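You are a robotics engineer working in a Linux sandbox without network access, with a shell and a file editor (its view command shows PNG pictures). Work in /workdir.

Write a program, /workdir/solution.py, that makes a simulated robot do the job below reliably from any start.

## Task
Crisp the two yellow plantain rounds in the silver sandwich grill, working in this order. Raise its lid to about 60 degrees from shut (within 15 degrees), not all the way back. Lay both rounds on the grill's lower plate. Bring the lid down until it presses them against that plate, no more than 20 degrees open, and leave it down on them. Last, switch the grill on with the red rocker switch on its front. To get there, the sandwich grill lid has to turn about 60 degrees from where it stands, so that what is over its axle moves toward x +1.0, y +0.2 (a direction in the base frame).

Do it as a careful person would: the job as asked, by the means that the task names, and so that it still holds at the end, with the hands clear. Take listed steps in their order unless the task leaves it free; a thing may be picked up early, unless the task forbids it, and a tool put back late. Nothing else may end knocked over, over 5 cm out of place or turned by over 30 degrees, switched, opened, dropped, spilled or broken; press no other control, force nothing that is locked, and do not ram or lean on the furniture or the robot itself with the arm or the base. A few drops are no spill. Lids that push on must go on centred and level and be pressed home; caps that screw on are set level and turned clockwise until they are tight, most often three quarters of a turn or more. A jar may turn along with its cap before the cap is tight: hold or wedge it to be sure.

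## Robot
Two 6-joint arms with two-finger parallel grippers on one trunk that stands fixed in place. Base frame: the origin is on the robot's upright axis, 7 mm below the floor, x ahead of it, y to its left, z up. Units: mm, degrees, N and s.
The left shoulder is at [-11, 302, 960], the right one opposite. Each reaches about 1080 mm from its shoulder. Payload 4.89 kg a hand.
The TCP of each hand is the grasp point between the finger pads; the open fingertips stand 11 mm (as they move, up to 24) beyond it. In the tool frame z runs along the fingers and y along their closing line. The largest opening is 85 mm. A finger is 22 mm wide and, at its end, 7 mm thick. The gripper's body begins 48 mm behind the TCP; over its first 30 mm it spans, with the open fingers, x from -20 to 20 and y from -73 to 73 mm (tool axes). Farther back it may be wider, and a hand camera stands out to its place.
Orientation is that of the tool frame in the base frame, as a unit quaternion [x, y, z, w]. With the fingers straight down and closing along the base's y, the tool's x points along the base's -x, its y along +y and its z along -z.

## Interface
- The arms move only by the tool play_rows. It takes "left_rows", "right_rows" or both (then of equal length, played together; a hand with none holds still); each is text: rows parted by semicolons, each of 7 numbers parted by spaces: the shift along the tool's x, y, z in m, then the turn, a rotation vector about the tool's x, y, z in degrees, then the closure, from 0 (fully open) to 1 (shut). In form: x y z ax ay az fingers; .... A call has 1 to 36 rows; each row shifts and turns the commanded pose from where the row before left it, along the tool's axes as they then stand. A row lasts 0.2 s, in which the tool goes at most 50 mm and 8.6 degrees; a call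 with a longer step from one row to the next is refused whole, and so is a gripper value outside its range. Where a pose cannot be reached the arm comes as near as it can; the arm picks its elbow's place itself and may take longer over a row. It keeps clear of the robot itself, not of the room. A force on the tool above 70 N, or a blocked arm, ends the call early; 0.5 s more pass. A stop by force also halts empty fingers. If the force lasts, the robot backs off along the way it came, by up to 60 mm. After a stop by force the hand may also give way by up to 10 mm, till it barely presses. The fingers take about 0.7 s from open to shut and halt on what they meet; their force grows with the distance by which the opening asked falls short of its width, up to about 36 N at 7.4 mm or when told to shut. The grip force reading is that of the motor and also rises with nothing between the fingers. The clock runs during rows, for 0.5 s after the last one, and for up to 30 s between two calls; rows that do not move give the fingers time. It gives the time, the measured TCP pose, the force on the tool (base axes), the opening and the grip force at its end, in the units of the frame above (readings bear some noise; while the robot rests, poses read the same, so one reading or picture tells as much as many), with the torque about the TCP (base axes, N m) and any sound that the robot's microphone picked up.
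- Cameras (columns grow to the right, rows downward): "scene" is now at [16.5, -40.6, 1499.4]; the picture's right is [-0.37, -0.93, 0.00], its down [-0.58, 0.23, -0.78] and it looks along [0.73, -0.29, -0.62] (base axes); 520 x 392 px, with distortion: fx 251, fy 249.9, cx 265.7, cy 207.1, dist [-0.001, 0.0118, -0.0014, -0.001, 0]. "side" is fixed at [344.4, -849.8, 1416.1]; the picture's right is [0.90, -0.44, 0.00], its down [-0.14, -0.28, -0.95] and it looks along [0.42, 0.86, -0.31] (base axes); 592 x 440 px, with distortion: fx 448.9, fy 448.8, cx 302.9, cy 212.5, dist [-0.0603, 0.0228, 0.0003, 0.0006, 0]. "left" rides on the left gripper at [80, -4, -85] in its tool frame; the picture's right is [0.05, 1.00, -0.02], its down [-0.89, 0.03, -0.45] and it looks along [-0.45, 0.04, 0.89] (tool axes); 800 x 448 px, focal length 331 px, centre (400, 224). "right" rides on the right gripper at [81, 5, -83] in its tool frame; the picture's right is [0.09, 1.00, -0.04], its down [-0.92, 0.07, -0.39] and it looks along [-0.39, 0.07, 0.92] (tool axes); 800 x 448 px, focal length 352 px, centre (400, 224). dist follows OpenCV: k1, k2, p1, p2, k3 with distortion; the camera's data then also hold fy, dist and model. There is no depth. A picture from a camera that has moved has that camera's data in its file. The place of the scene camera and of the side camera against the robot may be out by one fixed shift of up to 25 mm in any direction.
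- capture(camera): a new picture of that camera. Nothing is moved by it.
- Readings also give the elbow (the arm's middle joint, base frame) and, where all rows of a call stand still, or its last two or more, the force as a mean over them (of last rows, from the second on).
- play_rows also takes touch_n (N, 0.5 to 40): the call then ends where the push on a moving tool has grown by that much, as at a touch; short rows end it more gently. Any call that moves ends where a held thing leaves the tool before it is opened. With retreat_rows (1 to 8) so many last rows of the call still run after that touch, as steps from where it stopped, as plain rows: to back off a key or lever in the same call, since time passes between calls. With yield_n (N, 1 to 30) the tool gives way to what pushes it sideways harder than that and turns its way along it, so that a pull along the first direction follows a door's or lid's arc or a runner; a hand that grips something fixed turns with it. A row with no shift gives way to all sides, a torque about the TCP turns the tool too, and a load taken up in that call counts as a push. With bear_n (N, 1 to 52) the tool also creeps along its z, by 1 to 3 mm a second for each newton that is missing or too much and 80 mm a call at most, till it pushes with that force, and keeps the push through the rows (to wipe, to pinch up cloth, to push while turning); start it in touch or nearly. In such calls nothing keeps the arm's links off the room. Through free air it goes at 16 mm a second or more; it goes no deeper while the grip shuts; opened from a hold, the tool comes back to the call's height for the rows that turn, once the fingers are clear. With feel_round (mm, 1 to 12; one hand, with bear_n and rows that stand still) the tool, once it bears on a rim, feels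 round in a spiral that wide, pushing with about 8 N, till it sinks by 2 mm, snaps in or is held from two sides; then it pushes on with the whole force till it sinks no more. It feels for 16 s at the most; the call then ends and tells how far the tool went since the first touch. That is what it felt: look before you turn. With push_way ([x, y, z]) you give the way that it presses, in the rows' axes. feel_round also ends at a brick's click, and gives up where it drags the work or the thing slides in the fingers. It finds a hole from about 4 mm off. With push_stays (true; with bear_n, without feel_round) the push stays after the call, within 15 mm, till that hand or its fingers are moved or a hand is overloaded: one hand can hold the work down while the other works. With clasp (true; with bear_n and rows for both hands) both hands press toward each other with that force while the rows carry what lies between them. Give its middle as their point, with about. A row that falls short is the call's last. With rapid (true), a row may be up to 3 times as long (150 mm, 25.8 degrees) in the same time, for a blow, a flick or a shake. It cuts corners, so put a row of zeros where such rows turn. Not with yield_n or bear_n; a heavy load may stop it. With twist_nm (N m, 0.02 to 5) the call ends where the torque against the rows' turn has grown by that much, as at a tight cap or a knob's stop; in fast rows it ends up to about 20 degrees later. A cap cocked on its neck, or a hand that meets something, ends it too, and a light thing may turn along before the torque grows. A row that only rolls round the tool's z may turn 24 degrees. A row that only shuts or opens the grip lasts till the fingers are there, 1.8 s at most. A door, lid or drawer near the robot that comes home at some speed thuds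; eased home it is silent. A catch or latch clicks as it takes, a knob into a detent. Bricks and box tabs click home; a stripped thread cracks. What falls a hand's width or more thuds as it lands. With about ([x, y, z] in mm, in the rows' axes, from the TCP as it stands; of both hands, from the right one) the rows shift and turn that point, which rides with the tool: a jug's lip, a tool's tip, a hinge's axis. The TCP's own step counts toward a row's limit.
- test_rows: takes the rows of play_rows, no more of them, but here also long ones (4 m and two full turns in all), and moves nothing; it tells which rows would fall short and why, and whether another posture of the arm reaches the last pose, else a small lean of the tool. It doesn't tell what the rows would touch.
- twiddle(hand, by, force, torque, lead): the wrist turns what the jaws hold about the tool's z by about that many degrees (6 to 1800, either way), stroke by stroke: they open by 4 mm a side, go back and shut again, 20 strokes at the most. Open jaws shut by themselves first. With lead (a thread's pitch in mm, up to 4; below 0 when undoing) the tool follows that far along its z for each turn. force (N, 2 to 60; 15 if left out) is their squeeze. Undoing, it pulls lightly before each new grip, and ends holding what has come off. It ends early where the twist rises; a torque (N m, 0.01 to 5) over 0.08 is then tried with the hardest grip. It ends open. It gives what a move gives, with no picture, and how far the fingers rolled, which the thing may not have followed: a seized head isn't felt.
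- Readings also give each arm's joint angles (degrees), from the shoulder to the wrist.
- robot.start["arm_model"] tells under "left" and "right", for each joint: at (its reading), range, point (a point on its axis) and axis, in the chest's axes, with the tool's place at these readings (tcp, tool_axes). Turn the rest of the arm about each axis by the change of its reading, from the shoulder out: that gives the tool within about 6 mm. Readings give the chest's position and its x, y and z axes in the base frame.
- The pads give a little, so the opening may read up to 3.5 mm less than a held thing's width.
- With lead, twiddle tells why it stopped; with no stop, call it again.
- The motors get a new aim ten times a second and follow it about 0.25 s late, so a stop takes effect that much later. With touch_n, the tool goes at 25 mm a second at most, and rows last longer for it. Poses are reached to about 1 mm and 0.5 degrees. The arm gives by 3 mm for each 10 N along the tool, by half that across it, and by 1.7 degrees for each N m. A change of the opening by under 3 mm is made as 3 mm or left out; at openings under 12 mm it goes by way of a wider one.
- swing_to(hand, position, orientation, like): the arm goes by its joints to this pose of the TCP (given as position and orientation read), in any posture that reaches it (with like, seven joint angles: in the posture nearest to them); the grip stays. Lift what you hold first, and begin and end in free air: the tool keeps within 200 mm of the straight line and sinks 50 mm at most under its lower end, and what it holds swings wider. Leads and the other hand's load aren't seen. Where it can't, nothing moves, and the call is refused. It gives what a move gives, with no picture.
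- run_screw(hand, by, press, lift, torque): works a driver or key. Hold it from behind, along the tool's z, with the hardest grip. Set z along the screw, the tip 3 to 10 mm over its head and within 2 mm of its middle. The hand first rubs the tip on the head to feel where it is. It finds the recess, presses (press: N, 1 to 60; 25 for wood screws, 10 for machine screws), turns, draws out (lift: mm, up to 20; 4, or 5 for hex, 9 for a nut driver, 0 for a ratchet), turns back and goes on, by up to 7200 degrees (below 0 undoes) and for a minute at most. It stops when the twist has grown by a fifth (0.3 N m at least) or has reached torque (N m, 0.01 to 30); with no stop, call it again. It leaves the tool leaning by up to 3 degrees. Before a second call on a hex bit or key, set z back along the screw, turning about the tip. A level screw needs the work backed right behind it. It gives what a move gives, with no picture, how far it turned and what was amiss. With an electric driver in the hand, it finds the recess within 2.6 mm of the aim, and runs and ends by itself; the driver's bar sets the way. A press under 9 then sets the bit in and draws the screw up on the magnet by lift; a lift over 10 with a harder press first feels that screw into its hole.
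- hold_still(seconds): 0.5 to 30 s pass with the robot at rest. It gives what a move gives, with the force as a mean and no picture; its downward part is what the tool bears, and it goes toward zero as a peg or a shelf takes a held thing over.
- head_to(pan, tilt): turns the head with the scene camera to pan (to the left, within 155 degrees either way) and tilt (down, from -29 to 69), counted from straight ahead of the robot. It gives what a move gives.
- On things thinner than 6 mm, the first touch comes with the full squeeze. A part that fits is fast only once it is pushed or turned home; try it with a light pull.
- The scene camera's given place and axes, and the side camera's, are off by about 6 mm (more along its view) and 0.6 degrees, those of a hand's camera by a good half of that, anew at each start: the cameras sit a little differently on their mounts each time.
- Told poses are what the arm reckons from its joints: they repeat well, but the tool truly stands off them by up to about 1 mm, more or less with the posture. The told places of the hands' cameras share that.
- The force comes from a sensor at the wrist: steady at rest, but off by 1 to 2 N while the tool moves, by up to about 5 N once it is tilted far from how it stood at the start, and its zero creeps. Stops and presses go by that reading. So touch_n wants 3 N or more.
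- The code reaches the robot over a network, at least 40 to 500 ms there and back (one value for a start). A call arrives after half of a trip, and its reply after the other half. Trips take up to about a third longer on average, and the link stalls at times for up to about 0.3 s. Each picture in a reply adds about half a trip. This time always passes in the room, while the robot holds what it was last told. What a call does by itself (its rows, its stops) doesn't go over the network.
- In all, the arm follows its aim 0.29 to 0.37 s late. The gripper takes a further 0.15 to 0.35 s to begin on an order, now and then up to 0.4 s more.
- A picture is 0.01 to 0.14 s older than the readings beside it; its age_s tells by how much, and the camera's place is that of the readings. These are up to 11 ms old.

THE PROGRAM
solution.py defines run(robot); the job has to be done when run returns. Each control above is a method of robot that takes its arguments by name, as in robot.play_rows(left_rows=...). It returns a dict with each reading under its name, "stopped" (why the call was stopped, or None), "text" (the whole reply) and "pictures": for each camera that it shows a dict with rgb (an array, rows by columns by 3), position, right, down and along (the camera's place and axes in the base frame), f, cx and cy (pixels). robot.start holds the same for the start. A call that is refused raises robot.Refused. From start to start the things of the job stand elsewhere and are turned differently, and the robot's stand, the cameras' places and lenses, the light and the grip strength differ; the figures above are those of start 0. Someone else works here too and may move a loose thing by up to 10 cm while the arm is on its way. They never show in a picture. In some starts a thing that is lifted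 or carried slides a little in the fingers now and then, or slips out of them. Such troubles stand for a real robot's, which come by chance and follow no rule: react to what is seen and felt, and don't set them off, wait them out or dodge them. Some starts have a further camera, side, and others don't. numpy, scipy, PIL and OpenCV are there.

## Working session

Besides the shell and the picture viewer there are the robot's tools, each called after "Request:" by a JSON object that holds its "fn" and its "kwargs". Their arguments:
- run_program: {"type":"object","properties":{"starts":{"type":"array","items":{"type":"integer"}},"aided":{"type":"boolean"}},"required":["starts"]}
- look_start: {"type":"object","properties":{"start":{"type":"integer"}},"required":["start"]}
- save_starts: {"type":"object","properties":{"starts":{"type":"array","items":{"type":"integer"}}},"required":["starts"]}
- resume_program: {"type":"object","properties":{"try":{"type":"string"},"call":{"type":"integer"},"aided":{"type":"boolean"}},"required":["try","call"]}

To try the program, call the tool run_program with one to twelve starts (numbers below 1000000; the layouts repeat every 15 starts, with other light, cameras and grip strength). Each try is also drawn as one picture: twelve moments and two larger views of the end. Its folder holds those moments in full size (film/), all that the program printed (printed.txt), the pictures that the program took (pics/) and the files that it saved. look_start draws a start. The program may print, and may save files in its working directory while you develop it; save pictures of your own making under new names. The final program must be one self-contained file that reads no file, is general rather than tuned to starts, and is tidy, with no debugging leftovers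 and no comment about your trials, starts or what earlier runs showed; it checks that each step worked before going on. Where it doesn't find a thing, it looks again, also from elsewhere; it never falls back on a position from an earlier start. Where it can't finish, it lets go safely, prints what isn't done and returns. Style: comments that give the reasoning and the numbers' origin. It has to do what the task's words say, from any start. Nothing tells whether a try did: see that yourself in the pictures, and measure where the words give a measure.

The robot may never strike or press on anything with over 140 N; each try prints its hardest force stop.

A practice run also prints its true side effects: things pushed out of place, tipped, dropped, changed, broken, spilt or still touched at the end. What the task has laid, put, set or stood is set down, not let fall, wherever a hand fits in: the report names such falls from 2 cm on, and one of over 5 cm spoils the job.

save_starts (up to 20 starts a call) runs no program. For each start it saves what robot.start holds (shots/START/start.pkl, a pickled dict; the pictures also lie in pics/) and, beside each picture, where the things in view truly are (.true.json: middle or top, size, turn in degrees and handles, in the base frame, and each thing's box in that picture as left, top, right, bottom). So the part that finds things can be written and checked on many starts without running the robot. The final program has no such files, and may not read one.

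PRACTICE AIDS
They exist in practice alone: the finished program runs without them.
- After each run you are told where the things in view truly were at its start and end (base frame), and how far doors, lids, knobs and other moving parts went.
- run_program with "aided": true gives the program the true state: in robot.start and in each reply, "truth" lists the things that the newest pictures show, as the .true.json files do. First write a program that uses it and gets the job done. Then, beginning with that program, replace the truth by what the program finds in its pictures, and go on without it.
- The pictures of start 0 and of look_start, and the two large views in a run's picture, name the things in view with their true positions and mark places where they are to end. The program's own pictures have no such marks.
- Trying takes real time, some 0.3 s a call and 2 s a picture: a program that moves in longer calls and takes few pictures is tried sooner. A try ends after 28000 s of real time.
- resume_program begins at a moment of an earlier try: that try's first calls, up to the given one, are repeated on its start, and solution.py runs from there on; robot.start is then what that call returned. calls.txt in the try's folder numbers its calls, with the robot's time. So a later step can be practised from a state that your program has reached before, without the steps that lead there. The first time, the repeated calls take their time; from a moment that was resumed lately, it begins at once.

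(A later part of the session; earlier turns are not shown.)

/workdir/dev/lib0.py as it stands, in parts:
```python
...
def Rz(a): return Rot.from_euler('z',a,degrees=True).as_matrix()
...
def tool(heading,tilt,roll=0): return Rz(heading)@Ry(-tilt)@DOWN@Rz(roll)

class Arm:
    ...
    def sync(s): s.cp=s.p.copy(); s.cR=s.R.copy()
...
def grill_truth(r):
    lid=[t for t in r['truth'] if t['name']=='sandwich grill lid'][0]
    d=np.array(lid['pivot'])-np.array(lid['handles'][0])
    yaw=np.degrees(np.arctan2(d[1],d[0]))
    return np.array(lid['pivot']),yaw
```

```bash
cd /workdir; cat > dev/exp2.py <<'E'
import builtins
_f=open('full.txt','w')
def print(*a): builtins.print(*a,file=_f,flush=True)
def tip(gap): return 24.3-57.15*(1-np.sqrt(1-(gap/114.3-0.097)**2))
def run(robot):
    P,yaw=grill_truth(robot.start); G=Rz(yaw)
    a=Arm(robot,'right'); l=Arm(robot,'left')
    log=[('start',robot.start)]
    def g(*v): return P+G@np.array(v,float)
    def snap(tag,arm):
        c=robot.capture(camera=arm.hand)
        log.append((tag,dict(hand=arm.hand,pic=c['pictures'][arm.hand],p=arm.p,R=arm.R,gap=arm.gap,truth=c['truth'])))
        print('   snap',tag,[(t['name'][-6:],t.get('now'),np.round(G.T@(np.array(t['centre'])-P)).tolist(),t.get('tilt')) for t in c['truth'] if t['name'] in('sandwich grill lid','fried plantain round','sandwich grill switch')])
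        return c
    def go(*A,**K): a.sync(); return a.go(*A,**K)
    try:
        SURV=((400,-300,1280),tool(5,15))
        l.go([((400,200,1250),tool(-20,20))],tag='lside');snap('survey',l)
        go([SURV],tag='surv');c=snap('survey',a)
        gp={966:33,988:33,920:33,996:31,950:30,946:29,964:27,933:25}.get(int(P[0]),32)
        out=[]
        for r in [np.array(t['centre']) for t in c['truth'] if 'round' in t['name']]:
          for rep in range(2):
            hd=np.degrees(np.arctan2(r[1]+420,r[0]-60))+rep*20
            R=tool(hd,30);q=r+[0,0,2]-15*R[:,2]
            go([(q+[0,0,100],R,70),(q+[0,0,40],R)],tag='over');c=snap('over',a)
            r=min([np.array(t['centre']) for t in c['truth'] if 'round' in t['name']],key=lambda v:np.linalg.norm(v-r));q=r+[0,0,2]-15*R[:,2]
            go([(q+[0,0,40],R),(q,R)],step=10,tag='down');snap('down',a)
            rr=go([(a.p,a.R,gp)],tag='shut');o=[a.gap,rr['right_grip_force']]
            rr=go([(q+[0,0,40],R),(q+[0,60,40],R),(q+[0,0,40],R),(q+[0,0,10],R)],step=20,tag='carry');snap('held',a);o+=[a.gap,rr['right_grip_force'],(rr['stopped'] or '')[30:50]]
            go([(q,R)],step=1,touch_n=3,tag='set');go([(a.p,a.R,60)],tag='open');go([(q+[0,0,100],R)],tag='up');out.append(o)
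        builtins.print('grip',gp,out)
        go([(g(-300,0,90),tool(yaw,35),85)],tag='front');snap('front',a)
        go([(g(-310,-130,100),tool(yaw+22,38))],tag='look');snap('look',a)
        R=tool(yaw,50,-90);a.grip=1
        up=G@np.array([np.cos(np.radians(50)),0,np.sin(np.radians(50))])
        def sw(x): return g(x,-85,-52.5-0.6*max(x+217,-3))-7*up-24*R[:,2],R
        go([(sw(-280)[0]+[0,0,80],R),sw(-225)],tag='sw');go([sw(-220)],tag='sw');f0=a.f;out=[]
        for x in np.arange(-217,-206,1.0):
            rr=a.go([sw(x)],step=4,tag=x);out.append(np.round(G.T@(a.f-f0),0)[[0,2]].astype(int).tolist())
            if 'click' in rr['text']: out.append('click');break
        builtins.print('switch',out,np.round(G.T@(a.p+7*up+24*R[:,2]-P),1))
        a.go([sw(-235)],tag='back')
        go([(sw(-280)[0]+[0,0,80],R),(g(-300,0,90),tool(yaw,35),85)],tag='front');snap('front3',a)
    finally:
        pickle.dump(log,open('log.pkl','wb'))
E
cat dev/lib0.py dev/exp2.py > solution.py
```

```text
(no output)
```

Request:
{"fn": "run_program", "kwargs": {"starts": [0,1,11,14,9,2,4,5], "aided": true}}

```text
start 0: the program ran to its end; ended at 79 s after 57 calls; force stops 0; side effects: none; picture: runs/006_start0/film.png
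truly, at the start (base frame, mm): sandwich grill lid middle [853.0, -76.0, 1009.0], turned to -0.0 degrees (shut 0.0, open 100.0); fried plantain round middle [703.0, -337.0, 930.0], turned -4.0 degrees; fried plantain round middle [648.0, 21.0, 930.0], turned -90.0 degrees; sandwich grill switch middle [771.0, -177.0, 948.0], turned to -7.0 degrees (shut -7.0, open 7.0)
truly, at the end (base frame, mm): sandwich grill lid middle [853.0, -76.0, 1009.0], turned to -0.0 degrees (shut 0.0, open 100.0); fried plantain round middle [703.0, -338.0, 930.0], turned -5.0 degrees; fried plantain round middle [649.0, 21.0, 930.0], turned -90.0 degrees; sandwich grill switch middle [771.0, -177.0, 947.0], turned to 7.0 degrees (shut -7.0, open 7.0); sandwich grill middle [852.0, -76.0, 960.0], turned -80.0 degrees; coffee maker switch middle [854.0, -324.0, 970.0], turned to -7.0 degrees (shut -7.0, open 7.0); front right burner grate middle [511.0, 275.0, 931.0], turned -86.0 degrees; front right burner cap middle [511.0, 274.0, 929.0], turned -86.0 degrees; sandwich grill cord middle [994.0, -55.0, 949.0]; coffee maker middle [917.0, -396.0, 1040.0], turned -2.0 degrees; coffee maker lid middle [917.0, -393.0, 1169.0], turned to -0.0 degrees (shut 0.0, open 100.0); sandwich grill plug middle [1062.0, -39.0, 1066.0], turned -84.0 degrees; front right burner knob middle [356.0, 213.0, 843.0], turned to 0.0 degrees (shut 0.0, open 190.0); coffee maker cord middle [1041.0, -265.0, 978.0]; back right burner knob middle [347.0, 300.0, 843.0], turned to 0.0 degrees (shut 0.0, open 190.0); coffee maker plug middle [1085.0, -263.0, 1147.0], turned -84.0 degrees
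truly, parts that move: sandwich grill lid turns from 0 (shut) to 100 (open) degrees: -0 at the start, -0 to -0 on the way, -0 at the end; sandwich grill switch turns from -7 (shut) to 7 (open) degrees: -7 at the start, -7 to 7 on the way, 7 at the end; front right burner knob turns from 0 (shut) to 190 (open) degrees: 0 at the start, 0 to 0 on the way, 0 at the end; back right burner knob turns from 0 (shut) to 190 (open) degrees: 0 at the start, 0 to 0 on the way, 0 at the end; coffee maker switch turns from -7 (shut) to 7 (open) degrees: -7 at the start, -7 to -7 on the way, -7 at the end; coffee maker lid turns from 0 (shut) to 100 (open) degrees: -0 at the start, -0 to -0 on the way, -0 at the end; microwave door turns from 0 (shut) to 100 (open) degrees: 0 at the start, 0 to 0 on the way, 0 at the end
grip 33 [[34.4, 2.8, 34.4, 3.0, ''], [34.4, 3.0, 34.4, 2.8, ''], [34.4, 2.9, 34.4, 3.4, ''], [34.4, 4.1, 34.4, 3.0, '']]
switch [[-1, 0], [-2, 1], [-3, 2], [-3, 1], 'click'] [-214.   -85.1  -54.4]

start 1: the program ran to its end; ended at 78 s after 58 calls; force stops 0; side effects: none; picture: runs/006_start1/film.png
truly, at the start (base frame, mm): sandwich grill lid middle [873.0, -200.0, 995.0], turned to -0.0 degrees (shut 0.0, open 100.0); fried plantain round middle [524.0, -381.0, 916.0], turned -39.0 degrees; fried plantain round middle [637.0, -306.0, 916.0], turned 127.0 degrees; sandwich grill switch middle [782.0, -293.0, 933.0], turned to -7.0 degrees (shut -7.0, open 7.0)
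truly, at the end (base frame, mm): sandwich grill lid middle [873.0, -200.0, 995.0], turned to -0.0 degrees (shut 0.0, open 100.0); fried plantain round middle [524.0, -379.0, 916.0], turned -39.0 degrees; fried plantain round middle [637.0, -305.0, 916.0], turned 128.0 degrees; sandwich grill switch middle [782.0, -293.0, 933.0], turned to 7.0 degrees (shut -7.0, open 7.0); sandwich grill middle [872.0, -200.0, 946.0], turned -85.0 degrees; coffee maker switch middle [853.0, -447.0, 955.0], turned to -7.0 degrees (shut -7.0, open 7.0); sandwich grill cord middle [1015.0, -191.0, 935.0]; front right burner grate middle [552.0, 181.0, 917.0], turned -90.0 degrees; coffee maker middle [909.0, -524.0, 1026.0], turned -7.0 degrees; front right burner cap middle [552.0, 181.0, 915.0], turned -90.0 degrees; coffee maker lid middle [910.0, -521.0, 1155.0], turned to -0.0 degrees (shut 0.0, open 100.0); sandwich grill plug middle [1084.0, -181.0, 1051.0], turned -89.0 degrees; coffee maker cord middle [1044.0, -404.0, 963.0]; back right burner knob middle [401.0, 218.0, 829.0], turned to 0.0 degrees (shut 0.0, open 190.0); back right burner grate middle [795.0, 169.0, 917.0], turned -100.0 degrees; back right burner cap middle [795.0, 169.0, 915.0], turned -100.0 degrees
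truly, parts that move: sandwich grill lid turns from 0 (shut) to 100 (open) degrees: -0 at the start, -0 to -0 on the way, -0 at the end; sandwich grill switch turns from -7 (shut) to 7 (open) degrees: -7 at the start, -7 to 7 on the way, 7 at the end; back right burner knob turns from 0 (shut) to 190 (open) degrees: 0 at the start, 0 to 0 on the way, 0 at the end; front right burner knob turns from 0 (shut) to 190 (open) degrees: 0 at the start, 0 to 0 on the way, 0 at the end; coffee maker switch turns from -7 (shut) to 7 (open) degrees: -7 at the start, -7 to -7 on the way, -7 at the end; coffee maker lid turns from 0 (shut) to 100 (open) degrees: -0 at the start, -0 to -0 on the way, -0 at the end
grip 33 [[34.0, 2.9, 33.6, 2.7, ''], [33.6, 2.0, 33.6, 2.4, ''], [33.6, 6.6, 33.2, 6.1, ''], [34.0, 3.8, 34.0, 3.1, '']]
switch [[-1, 1], [-3, 2], [-6, 2], [-7, 2], [-6, 1], 'click'] [-215.   -85.4  -54.3]

start 11: the program ran to its end; ended at 100 s after 58 calls; force stops 0; side effects: none; picture: runs/006_start11/film.png
truly, at the start (base frame, mm): sandwich grill lid middle [805.0, -262.0, 998.0], turned to -0.0 degrees (shut 0.0, open 100.0); fried plantain round middle [468.0, -524.0, 919.0], turned 177.0 degrees; fried plantain round middle [592.0, -519.0, 919.0], turned 65.0 degrees; sandwich grill switch middle [702.0, -342.0, 936.0], turned to -7.0 degrees (shut -7.0, open 7.0)
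truly, at the end (base frame, mm): sandwich grill lid middle [805.0, -262.0, 998.0], turned to -0.0 degrees (shut 0.0, open 100.0); fried plantain round middle [468.0, -525.0, 919.0], turned 177.0 degrees; fried plantain round middle [515.0, -472.0, 919.0], turned 66.0 degrees; sandwich grill switch middle [703.0, -342.0, 936.0], turned to 7.0 degrees (shut -7.0, open 7.0); sandwich grill middle [803.0, -262.0, 949.0], turned -93.0 degrees; coffee maker switch middle [753.0, -504.0, 958.0], turned to -7.0 degrees (shut -7.0, open 7.0); sandwich grill cord middle [947.0, -272.0, 938.0]; front right burner grate middle [541.0, 152.0, 920.0], turned -97.0 degrees; front right burner cap middle [541.0, 152.0, 918.0], turned -97.0 degrees; coffee maker middle [799.0, -588.0, 1029.0], turned -15.0 degrees; coffee maker lid middle [799.0, -585.0, 1158.0], turned to -0.0 degrees (shut 0.0, open 100.0); sandwich grill plug middle [1017.0, -271.0, 1054.0], turned -97.0 degrees; coffee maker cord middle [948.0, -487.0, 966.0]; back right burner knob middle [391.0, 214.0, 832.0], turned to 0.0 degrees (shut 0.0, open 190.0); front right burner knob middle [381.0, 128.0, 832.0], turned to 0.0 degrees (shut 0.0, open 190.0); back right burner grate middle [774.0, 123.0, 920.0], turned -96.0 degrees
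truly, parts that move: sandwich grill lid turns from 0 (shut) to 100 (open) degrees: -0 at the start, -0 to -0 on the way, -0 at the end; sandwich grill switch turns from -7 (shut) to 7 (open) degrees: -7 at the start, -7 to 7 on the way, 7 at the end; back right burner knob turns from 0 (shut) to 190 (open) degrees: 0 at the start, 0 to 0 on the way, 0 at the end; front right burner knob turns from 0 (shut) to 190 (open) degrees: 0 at the start, 0 to 0 on the way, 0 at the end; oven dial turns from 0 (shut) to 280 (open) degrees: 0 at the start, 0 to 0 on the way, 0 at the end; coffee maker switch turns from -7 (shut) to 7 (open) degrees: -7 at the start, -7 to -7 on the way, -7 at the end; coffee maker lid turns from 0 (shut) to 100 (open) degrees: -0 at the start, -0 to -0 on the way, -0 at the end; microwave door turns from 0 (shut) to 100 (open) degrees: 0 at the start, 0 to 0 on the way, 0 at the end
grip 33 [[34.6, 3.3, 34.6, 3.6, ''], [34.6, 3.6, 34.6, 3.7, ''], [34.6, 4.3, 34.6, 3.4, ''], [34.6, 3.7, 34.6, 4.0, '']]
switch [[-1, 0], [-3, 2], [-5, 3], [-6, 4], [-8, 3], 'click'] [-215.   -85.   -54.1]

start 14: the program ran to its end; ended at 94 s after 59 calls; force stops 0; side effects: none; picture: runs/006_start14/film.png
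truly, at the start (base frame, mm): sandwich grill lid middle [883.0, -144.0, 994.0], turned to -0.0 degrees (shut 0.0, open 100.0); fried plantain round middle [748.0, -554.0, 916.0], turned 117.0 degrees; fried plantain round middle [718.0, -401.0, 916.0], turned -8.0 degrees; sandwich grill switch middle [799.0, -243.0, 933.0], turned to -7.0 degrees (shut -7.0, open 7.0); hood light switch middle [716.0, 133.0, 1610.0], turned to -7.0 degrees (shut -7.0, open 7.0)
truly, at the end (base frame, mm): sandwich grill lid middle [883.0, -144.0, 994.0], turned to -0.0 degrees (shut 0.0, open 100.0); fried plantain round middle [749.0, -554.0, 916.0], turned 118.0 degrees; fried plantain round middle [717.0, -401.0, 916.0], turned -7.0 degrees; sandwich grill switch middle [799.0, -243.0, 933.0], turned to 7.0 degrees (shut -7.0, open 7.0); sandwich grill middle [881.0, -144.0, 945.0], turned -81.0 degrees; coffee maker switch middle [881.0, -392.0, 955.0], turned to -7.0 degrees (shut -7.0, open 7.0); sandwich grill cord middle [1024.0, -125.0, 935.0]; front right burner grate middle [532.0, 214.0, 916.0], turned -97.0 degrees; front right burner cap middle [532.0, 214.0, 915.0], turned -97.0 degrees; coffee maker middle [942.0, -464.0, 1025.0], turned -3.0 degrees; coffee maker lid middle [942.0, -462.0, 1155.0], turned to -0.0 degrees (shut 0.0, open 100.0); sandwich grill plug middle [1092.0, -110.0, 1051.0], turned -85.0 degrees; coffee maker cord middle [1068.0, -335.0, 963.0]; back right burner knob middle [382.0, 239.0, 829.0], turned to 0.0 degrees (shut 0.0, open 190.0); front right burner knob middle [389.0, 153.0, 829.0], turned to 0.0 degrees (shut 0.0, open 190.0); back right burner grate middle [779.0, 217.0, 916.0], turned -85.0 degrees
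truly, parts that move: sandwich grill lid turns from 0 (shut) to 100 (open) degrees: -0 at the start, -0 to -0 on the way, -0 at the end; sandwich grill switch turns from -7 (shut) to 7 (open) degrees: -7 at the start, -7 to 7 on the way, 7 at the end; hood light switch turns from -7 (shut) to 7 (open) degrees: -7 at the start, -7 to -7 on the way, -7 at the end; back right burner knob turns from 0 (shut) to 190 (open) degrees: 0 at the start, 0 to 0 on the way, 0 at the end; front right burner knob turns from 0 (shut) to 190 (open) degrees: 0 at the start, 0 to 0 on the way, 0 at the end; coffee maker switch turns from -7 (shut) to 7 (open) degrees: -7 at the start, -7 to -7 on the way, -7 at the end; microwave door turns from 0 (shut) to 100 (open) degrees: 0 at the start, 0 to 0 on the way, 0 at the end; coffee maker lid turns from 0 (shut) to 100 (open) degrees: -0 at the start, -0 to -0 on the way, -0 at the end
grip 31 [[33.6, 7.3, 33.6, 7.0, ''], [33.3, 7.2, 33.3, 7.5, ''], [33.6, 10.9, 33.6, 11.0, ''], [33.6, 9.0, 33.6, 9.2, '']]
switch [[0, 0], [0, 0], [-3, 2], [-4, 2], [-7, 4], [-7, 3], 'click'] [-214.   -85.3  -54.5]

start 9: the program ran to its end; ended at 78 s after 57 calls; force stops 0; side effects: none; picture: runs/006_start9/film.png
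truly, at the start (base frame, mm): sandwich grill lid middle [835.0, -139.0, 999.0], turned to -0.0 degrees (shut 0.0, open 100.0); fried plantain round middle [507.0, -275.0, 920.0], turned 115.0 degrees; fried plantain round middle [576.0, -265.0, 920.0], turned -81.0 degrees; sandwich grill switch middle [741.0, -229.0, 938.0], turned to -7.0 degrees (shut -7.0, open 7.0)
truly, at the end (base frame, mm): sandwich grill lid middle [835.0, -139.0, 999.0], turned to -0.0 degrees (shut 0.0, open 100.0); fried plantain round middle [507.0, -275.0, 920.0], turned 116.0 degrees; fried plantain round middle [576.0, -263.0, 920.0], turned -81.0 degrees; sandwich grill switch middle [741.0, -229.0, 937.0], turned to 7.0 degrees (shut -7.0, open 7.0); sandwich grill middle [834.0, -139.0, 950.0], turned -87.0 degrees; coffee maker switch middle [807.0, -386.0, 960.0], turned to -7.0 degrees (shut -7.0, open 7.0); sandwich grill cord middle [977.0, -135.0, 939.0]; front right burner grate middle [530.0, 252.0, 921.0], turned -93.0 degrees; front right burner cap middle [530.0, 252.0, 919.0], turned -93.0 degrees; coffee maker middle [860.0, -464.0, 1030.0], turned -9.0 degrees; coffee maker lid middle [860.0, -462.0, 1159.0], turned to -0.0 degrees (shut 0.0, open 100.0); sandwich grill plug middle [1047.0, -128.0, 1056.0], turned -91.0 degrees; coffee maker cord middle [999.0, -350.0, 968.0]; front right burner knob middle [376.0, 208.0, 833.0], turned to 0.0 degrees (shut 0.0, open 190.0); back right burner knob middle [378.0, 295.0, 833.0], turned to 0.0 degrees (shut 0.0, open 190.0); back right burner grate middle [769.0, 246.0, 921.0], turned -93.0 degrees
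truly, parts that move: sandwich grill lid turns from 0 (shut) to 100 (open) degrees: -0 at the start, -0 to -0 on the way, -0 at the end; sandwich grill switch turns from -7 (shut) to 7 (open) degrees: -7 at the start, -7 to 7 on the way, 7 at the end; front right burner knob turns from 0 (shut) to 190 (open) degrees: 0 at the start, 0 to 0 on the way, 0 at the end; back right burner knob turns from 0 (shut) to 190 (open) degrees: 0 at the start, 0 to 0 on the way, 0 at the end; coffee maker switch turns from -7 (shut) to 7 (open) degrees: -7 at the start, -7 to -7 on the way, -7 at the end; coffee maker lid turns from 0 (shut) to 100 (open) degrees: -0 at the start, -0 to -0 on the way, -0 at the end
grip 30 [[32.9, 7.9, 32.9, 7.9, ''], [32.9, 8.5, 32.9, 10.1, ''], [32.9, 9.4, 32.9, 9.2, ''], [32.9, 10.6, 32.9, 10.9, '']]
switch [[0, 1], [0, 1], [-2, 2], [0, 1], 'click'] [-214.2  -85.2  -54.5]

start 2: the program ran to its end; ended at 84 s after 57 calls; force stops 0; side effects: round broken; picture: runs/006_start2/film.png
truly, at the start (base frame, mm): sandwich grill lid middle [832.0, -137.0, 1002.0], turned to -0.0 degrees (shut 0.0, open 100.0); fried plantain round middle [473.0, -221.0, 923.0], turned 32.0 degrees; fried plantain round middle [494.0, -380.0, 923.0], turned 156.0 degrees; sandwich grill switch middle [743.0, -232.0, 940.0], turned to -7.0 degrees (shut -7.0, open 7.0); front right burner grate middle [503.0, 226.0, 924.0], turned -89.0 degrees; front right burner cap middle [503.0, 226.0, 922.0], turned -89.0 degrees
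truly, at the end (base frame, mm): sandwich grill lid middle [832.0, -137.0, 1002.0], turned to -0.0 degrees (shut 0.0, open 100.0); fried plantain round middle [474.0, -222.0, 923.0], turned 31.0 degrees; fried plantain round middle [493.0, -380.0, 923.0], turned 157.0 degrees; sandwich grill switch middle [743.0, -232.0, 940.0], turned to 7.0 degrees (shut -7.0, open 7.0); sandwich grill middle [831.0, -137.0, 953.0], turned -84.0 degrees; coffee maker switch middle [817.0, -384.0, 962.0], turned to -7.0 degrees (shut -7.0, open 7.0); front right burner grate middle [503.0, 226.0, 924.0], turned -89.0 degrees; front right burner cap middle [503.0, 226.0, 922.0], turned -89.0 degrees; sandwich grill cord middle [974.0, -125.0, 942.0]; coffee maker middle [875.0, -460.0, 1033.0], turned -6.0 degrees; coffee maker lid middle [875.0, -457.0, 1162.0], turned to -0.0 degrees (shut 0.0, open 100.0); sandwich grill plug middle [1043.0, -113.0, 1058.0], turned -88.0 degrees; coffee maker cord middle [1007.0, -338.0, 970.0]; front right burner knob middle [354.0, 184.0, 836.0], turned to 0.0 degrees (shut 0.0, open 190.0); back right burner knob middle [351.0, 271.0, 836.0], turned to 0.0 degrees (shut 0.0, open 190.0); back right burner grate middle [752.0, 239.0, 924.0], turned -96.0 degrees
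truly, parts that move: sandwich grill lid turns from 0 (shut) to 100 (open) degrees: -0 at the start, -0 to -0 on the way, -0 at the end; sandwich grill switch turns from -7 (shut) to 7 (open) degrees: -7 at the start, -7 to 7 on the way, 7 at the end; front right burner knob turns from 0 (shut) to 190 (open) degrees: 0 at the start, 0 to 0 on the way, 0 at the end; back right burner knob turns from 0 (shut) to 190 (open) degrees: 0 at the start, 0 to 0 on the way, 0 at the end; coffee maker switch turns from -7 (shut) to 7 (open) degrees: -7 at the start, -7 to -7 on the way, -7 at the end; coffee maker lid turns from 0 (shut) to 100 (open) degrees: -0 at the start, -0 to -0 on the way, -0 at the end
grip 29 [[31.3, 10.2, 31.3, 10.5, ''], [31.7, 13.2, 31.7, 13.1, ''], [32.4, 18.3, 32.4, 17.0, ''], [31.7, 10.2, 31.7, 10.4, '']]
switch [[-1, 0], [-1, 0], [-2, 2], [-2, 0], 'click'] [-213.9  -85.5  -54.1]

start 4: the program ran to its end; ended at 92 s after 58 calls; force stops 0; side effects: round broken; round broken; picture: runs/006_start4/film.png
truly, at the start (base frame, mm): sandwich grill lid middle [850.0, -135.0, 1003.0], turned to -0.0 degrees (shut 0.0, open 100.0); fried plantain round middle [642.0, -188.0, 925.0], turned 27.0 degrees; fried plantain round middle [506.0, -401.0, 925.0], turned 124.0 degrees; sandwich grill switch middle [763.0, -232.0, 942.0], turned to -7.0 degrees (shut -7.0, open 7.0); front right burner grate middle [517.0, 229.0, 925.0], turned -82.0 degrees; front right burner cap middle [517.0, 229.0, 924.0], turned -82.0 degrees
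truly, at the end (base frame, mm): sandwich grill lid middle [850.0, -135.0, 1003.0], turned to -0.0 degrees (shut 0.0, open 100.0); fried plantain round middle [645.0, -184.0, 925.0], turned 28.0 degrees; fried plantain round middle [507.0, -400.0, 925.0], turned 125.0 degrees; sandwich grill switch middle [763.0, -232.0, 941.0], turned to 7.0 degrees (shut -7.0, open 7.0); sandwich grill middle [848.0, -135.0, 954.0], turned -83.0 degrees; coffee maker switch middle [840.0, -383.0, 964.0], turned to -7.0 degrees (shut -7.0, open 7.0); front right burner grate middle [517.0, 229.0, 925.0], turned -82.0 degrees; front right burner cap middle [517.0, 229.0, 924.0], turned -82.0 degrees; sandwich grill cord middle [991.0, -121.0, 943.0]; coffee maker middle [899.0, -458.0, 1034.0], turned -5.0 degrees; coffee maker lid middle [899.0, -455.0, 1164.0], turned to -0.0 degrees (shut 0.0, open 100.0); sandwich grill plug middle [1060.0, -108.0, 1060.0], turned -87.0 degrees; front right burner knob middle [366.0, 177.0, 838.0], turned to 0.0 degrees (shut 0.0, open 190.0); coffee maker cord middle [1029.0, -333.0, 972.0]; back right burner knob middle [361.0, 264.0, 838.0], turned to 0.0 degrees (shut 0.0, open 190.0); back right burner grate middle [753.0, 241.0, 925.0], turned -85.0 degrees
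truly, parts that move: sandwich grill lid turns from 0 (shut) to 100 (open) degrees: -0 at the start, -0 to -0 on the way, -0 at the end; sandwich grill switch turns from -7 (shut) to 7 (open) degrees: -7 at the start, -7 to 7 on the way, 7 at the end; front right burner knob turns from 0 (shut) to 190 (open) degrees: 0 at the start, 0 to 0 on the way, 0 at the end; back right burner knob turns from 0 (shut) to 190 (open) degrees: 0 at the start, 0 to 0 on the way, 0 at the end; coffee maker switch turns from -7 (shut) to 7 (open) degrees: -7 at the start, -7 to -7 on the way, -7 at the end; coffee maker lid turns from 0 (shut) to 100 (open) degrees: -0 at the start, -0 to -0 on the way, -0 at the end
grip 27 [[29.1, 8.4, 26.9, 0.1, ' the held thing left'], [29.7, 9.9, 29.7, 10.1, ''], [26.3, 41.5, 27.2, 0.1, ' the held thing left'], [27.7, 0.0, 27.7, 0.1, '']]
switch [[0, -1], [-2, 1], [-3, 2], [-3, 1], 'click'] [-214.7  -85.1  -53.6]

start 5: the program ran to its end; ended at 81 s after 58 calls; force stops 0; side effects: round broken; picture: runs/006_start5/film.png
truly, at the start (base frame, mm): sandwich grill lid middle [820.0, -78.0, 1005.0], turned to -0.0 degrees (shut 0.0, open 100.0); fried plantain round middle [677.0, -245.0, 926.0], turned -63.0 degrees; fried plantain round middle [552.0, 24.0, 926.0], turned 24.0 degrees; sandwich grill switch middle [740.0, -181.0, 943.0], turned to -7.0 degrees (shut -7.0, open 7.0)
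truly, at the end (base frame, mm): sandwich grill lid middle [820.0, -78.0, 1005.0], turned to -0.0 degrees (shut 0.0, open 100.0); fried plantain round middle [677.0, -243.0, 926.0], turned -64.0 degrees; fried plantain round middle [551.0, 26.0, 926.0], turned 25.0 degrees; sandwich grill switch middle [740.0, -181.0, 943.0], turned to 7.0 degrees (shut -7.0, open 7.0); sandwich grill middle [819.0, -79.0, 956.0], turned -79.0 degrees; coffee maker switch middle [826.0, -327.0, 965.0], turned to -7.0 degrees (shut -7.0, open 7.0); front right burner grate middle [468.0, 261.0, 927.0], turned -83.0 degrees; front right burner cap middle [468.0, 261.0, 925.0], turned -83.0 degrees; sandwich grill cord middle [961.0, -55.0, 945.0]; coffee maker middle [891.0, -397.0, 1036.0], turned -1.0 degrees; coffee maker lid middle [890.0, -394.0, 1165.0], turned to -0.0 degrees (shut 0.0, open 100.0); sandwich grill plug middle [1028.0, -37.0, 1061.0], turned -83.0 degrees; coffee maker cord middle [1012.0, -264.0, 973.0]; front right burner knob middle [317.0, 201.0, 839.0], turned to 0.0 degrees (shut 0.0, open 190.0); back right burner grate middle [703.0, 280.0, 927.0], turned -82.0 degrees; back right burner cap middle [703.0, 280.0, 925.0], turned 98.0 degrees
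truly, parts that move: sandwich grill lid turns from 0 (shut) to 100 (open) degrees: -0 at the start, -0 to -0 on the way, -0 at the end; sandwich grill switch turns from -7 (shut) to 7 (open) degrees: -7 at the start, -7 to 7 on the way, 7 at the end; front right burner knob turns from 0 (shut) to 190 (open) degrees: 0 at the start, 0 to 0 on the way, 0 at the end; back right burner knob turns from 0 (shut) to 190 (open) degrees: 0 at the start, 0 to 0 on the way, 0 at the end; coffee maker switch turns from -7 (shut) to 7 (open) degrees: -7 at the start, -7 to -7 on the way, -7 at the end; coffee maker lid turns from 0 (shut) to 100 (open) degrees: -0 at the start, -0 to -0 on the way, -0 at the end
grip 25 [[29.6, 15.1, 29.6, 14.9, ''], [30.0, 15.3, 30.0, 15.1, ''], [28.8, 13.0, 28.4, 13.9, ''], [28.8, 13.1, 28.8, 12.3, '']]
switch [[0, 1], [0, 0], [-3, 2], [-6, 3], [-3, 2], 'click'] [-213.7  -85.4  -54.8]
```

```bash
cd /workdir; ls; ls dev runs shots; cat dev/lib0.py; cat dev/aided.py
```

```text
dev
pics
runs
shots
solution.py
start0
dev:
aided.py
cal.py
cam.py
exp2.py
kin.py
lib0.py
mont.py
showlog.py
t1.py
t2.py
t3.py

runs:
002_start2
003_start3
004_start3
005_start0
005_start1
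005_start11
005_start14
005_start6
005_start9
006_start0
006_start1
006_start11
006_start14
006_start2
006_start4
006_start5
006_start9

shots:
0
1
10
11
12
13
14
15
16
17
18
19
2
3
4
5
6
7
8
9
import numpy as np, pickle
from scipy.spatial.transform import Rotation as Rot

def Rz(a): return Rot.from_euler('z',a,degrees=True).as_matrix()
def Ry(a): return Rot.from_euler('y',a,degrees=True).as_matrix()
DOWN=np.diag([-1.,1,-1])
def tool(heading,tilt,roll=0): return Rz(heading)@Ry(-tilt)@DOWN@Rz(roll)

class Arm:
    def __init__(s,robot,hand):
        s.robot=robot; s.hand=hand; s.grip=0.0; s.take(robot.start); s.sync()
        s.grip=max(0,1-robot.start[hand+'_finger_gap']/85)
    def take(s,r):
        s.last=r
        s.p=np.array(r[s.hand+'_position'],float); s.R=Rot.from_quat(r[s.hand+'_orientation']).as_matrix()
        s.f=np.array(r[s.hand+'_force']); s.gap=r[s.hand+'_finger_gap']
    def sync(s): s.cp=s.p.copy(); s.cR=s.R.copy()
    def rows(s,way,step=40,turn=8):
        out=[];p,R=s.cp,s.cR
        for q,Q,*gp in way:
            if gp: s.grip=1-gp[0]/85
            q=np.array(q,float)
            rv=Rot.from_matrix(R.T@Q).as_rotvec(degrees=True)
            n=max(1,int(np.ceil(max(np.linalg.norm(q-p)/step,np.linalg.norm(rv)/turn))))
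            d=(q-p)/n;dR=Rot.from_rotvec(rv/n,degrees=True).as_matrix()
            for i in range(n):
                out.append(list(R.T@d/1000)+list(rv/n)+[s.grip]);R=R@dR
            p,R=q,Q
        return out,p,R
    def go(s,way,step=40,turn=8,tag='',**kw):
        rows,p,R=s.rows(way,step,turn)
        for i in range(0,len(rows),36):
            txt='; '.join(' '.join('%.6f'%v for v in r) for r in rows[i:i+36])
            r=s.robot.play_rows(**{s.hand+'_rows':txt},**kw); s.take(r)
            if r['stopped']: break
        print(tag,'t',r['clock'],'err',np.round(s.p-p,1),np.round(Rot.from_matrix(s.R@R.T).as_rotvec(degrees=True),2),'f',s.f,'tq',r[s.hand+'_wrist_torque'],'gap',s.gap,r[s.hand+'_grip_force'],'J',r[s.hand+'_joint angles'],'stop',r['stopped'],list(r['pictures']))
        extra=[l for l in r['text'].split('\n') if not l.startswith(('left_','right_','right joints allow','left joints allow','stopped in','chest','head','clock'))]
        if extra: print('   ',extra)
        if r['stopped'] or 'out of reach' in r['text'] or 'yield_n' in kw or 'bear_n' in kw: s.sync()
        else: s.cp,s.cR=p,R
        return r
    def fingers(s,gap,**kw):
        s.grip=float(np.clip(1-gap/85,0,1)); return s.go([(s.cp,s.cR)],**kw)
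def grill_truth(r):
    lid=[t for t in r['truth'] if t['name']=='sandwich grill lid'][0]
    d=np.array(lid['pivot'])-np.array(lid['handles'][0])
    yaw=np.degrees(np.arctan2(d[1],d[0]))
    return np.array(lid['pivot']),yaw
def tip(gap): return 24.3-57.15*(1-np.sqrt(1-(gap/114.3-0.097)**2))
def run(robot):
    P,yaw=grill_truth(robot.start); G=Rz(yaw)
    a=Arm(robot,'right'); l=Arm(robot,'left')
    log=[('start',robot.start)]
    def g(*v): return P+G@np.array(v,float)
    def snap(tag,arm):
        c=robot.capture(camera=arm.hand)
        log.append((tag,dict(hand=arm.hand,pic=c['pictures'][arm.hand],p=arm.p,R=arm.R,gap=arm.gap,truth=c['truth'])))
        print('   snap',tag,[(t['name'][-6:],t.get('now'),np.round(G.T@(np.array(t['centre'])-P)).tolist(),t.get('tilt')) for t in c['truth'] if t['name'] in('sandwich grill lid','fried plantain round','sandwich grill switch')])
        return c
    def fork(ang,depth=16,psi=35):
        al=np.interp(ang,[35,60],[35,27]);gap=np.interp(ang,[36,57],[85,28]);m=max(al,ang)
        R=G@Ry(al)@Rz(-psi)@np.array([[0,0,1],[1,0,0],[0,1,0.]])
        c=P+G@(Ry(ang)@np.array([-243,15,9.])+Ry(m)@np.array([depth,0,0]))
        return c-R@np.array([9.5,-gap/2,tip(gap)-1.5]),R,gap
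    try:
        SURV=((400,-300,1280),tool(5,15))
        a.go([SURV],tag='surv');l.go([((430,60,1280),tool(-20,20))],tag='lsurv')
        snap('survey',a);snap('survey',l)
        l.go([((400,200,1250),tool(-20,20))],tag='lside')
        a.go([(g(-300,0,90),tool(yaw,35))],tag='front');snap('front',a)
        a.go([(g(-310,-130,100),tool(yaw+22,38))],tag='look');snap('look',a)
        p,R,_=fork(-1.5,-30)
        l.go([(p+[-30,20,80],R),(p,R)],tag='pre');snap('look',l);snap('lookb',a)
        l.go([fork(-1.5)],step=4,touch_n=6,tag='in');snap('in',l)
        a.go([SURV],tag='surv')
        l.go([fork(b) for b in np.arange(0,60.1,2)],step=15,tag='raise');snap('raised',l)
        l.go([fork(58.5)],tag='slack');snap('slack',l)
        for k,y in enumerate((36,-40)):
            c=snap('survey2',a)
            rs=[np.array(t['centre']) for t in c['truth'] if 'round' in t['name'] and t['centre'][2]<P[2]-40]
            r=rs[0]; hd=np.degrees(np.arctan2(r[1]+420,r[0]-60))
            R=tool(hd,30);q=r+[0,0,2]-15*R[:,2]
            a.grip=1-70/85
            a.go([(q+[0,0,130],R),(q+[0,0,60],R)],tag='over');c=snap('over',a)
            r=min([np.array(t['centre']) for t in c['truth'] if 'round' in t['name']],key=lambda v:np.linalg.norm(v-r));q=r+[0,0,2]-15*R[:,2]
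            a.go([(q+[0,0,40],R)],tag='over2');a.go([(q,R)],step=5,touch_n=5,tag='down')
            gp=38
            for it in range(7):
                rr=a.go([(q,R,gp+5),(q,R,gp)],tag='shut%.1f'%gp);F=rr['right_grip_force']
                if F>3.5: break
                gp-=np.clip((5-F)/2.6,0.6,2)
            a.go([(q+[0,0,30],R)],tag='lift')
            R2=tool(yaw+35,30);off=np.array([0,0,2])-15*R2[:,2]
            a.go([(q+[0,0,90],R),(g(-290,y-60,28)+off,R2),(g(-145,y,28)+off,R2),(g(-145,y,10)+off,R2)],step=25,tag='carry');snap('above',a)
            a.go([(g(-145,y,-8)+off,R2)],step=1,touch_n=3,tag='set');print('     contact at',np.round(G.T@(a.p-off-P),1))
            a.fingers(55,tag='open')
            a.go([(g(-145,y,45)+off,R2)],tag='up');snap('laid',a)
            a.go([(g(-230,-60,70)+off,R2)],tag='out');snap('plate',a)
            a.go([(g(-300,-110,70)+off,R2),SURV],tag='surv')
        l.go([fork(b) for b in range(58,15,-2)],step=15,tag='lower');snap('half',l)
        l.go([fork(b) for b in range(15,1,-1)],step=3,tag='rest');snap('rest',l)
        l.go([fork(2,-30)],step=10,tag='out')
        l.go([(l.cp+[-100,150,120],l.cR)],tag='away')
        a.go([(g(-300,0,90),tool(yaw,35),85)],tag='front');snap('front2',a)
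        a.go([(g(-290,0,40),tool(yaw,50),85)],tag='low');snap('low2',a)
        R=tool(yaw,50,-90);a.grip=1
        up=G@np.array([np.cos(np.radians(50)),0,np.sin(np.radians(50))])
        def sw(x): return g(x,-85,-52)-7*up-24*R[:,2],R
        a.go([(sw(-280)[0]+[0,0,80],R),sw(-235)],tag='sw')
        for x in np.arange(-218,-206,1.0):
            if 'click' in a.go([sw(x)],step=4,tag=x)['text']: break
        a.go([sw(-235)],tag='back')
        a.go([(sw(-280)[0]+[0,0,80],R),(g(-290,0,40),tool(yaw,50),85)],tag='low');snap('low3',a)
        a.go([(g(-300,0,90),tool(yaw,35),85)],tag='front');snap('front3',a)
    finally:
        pickle.dump(log,open('log.pkl','wb'))
```

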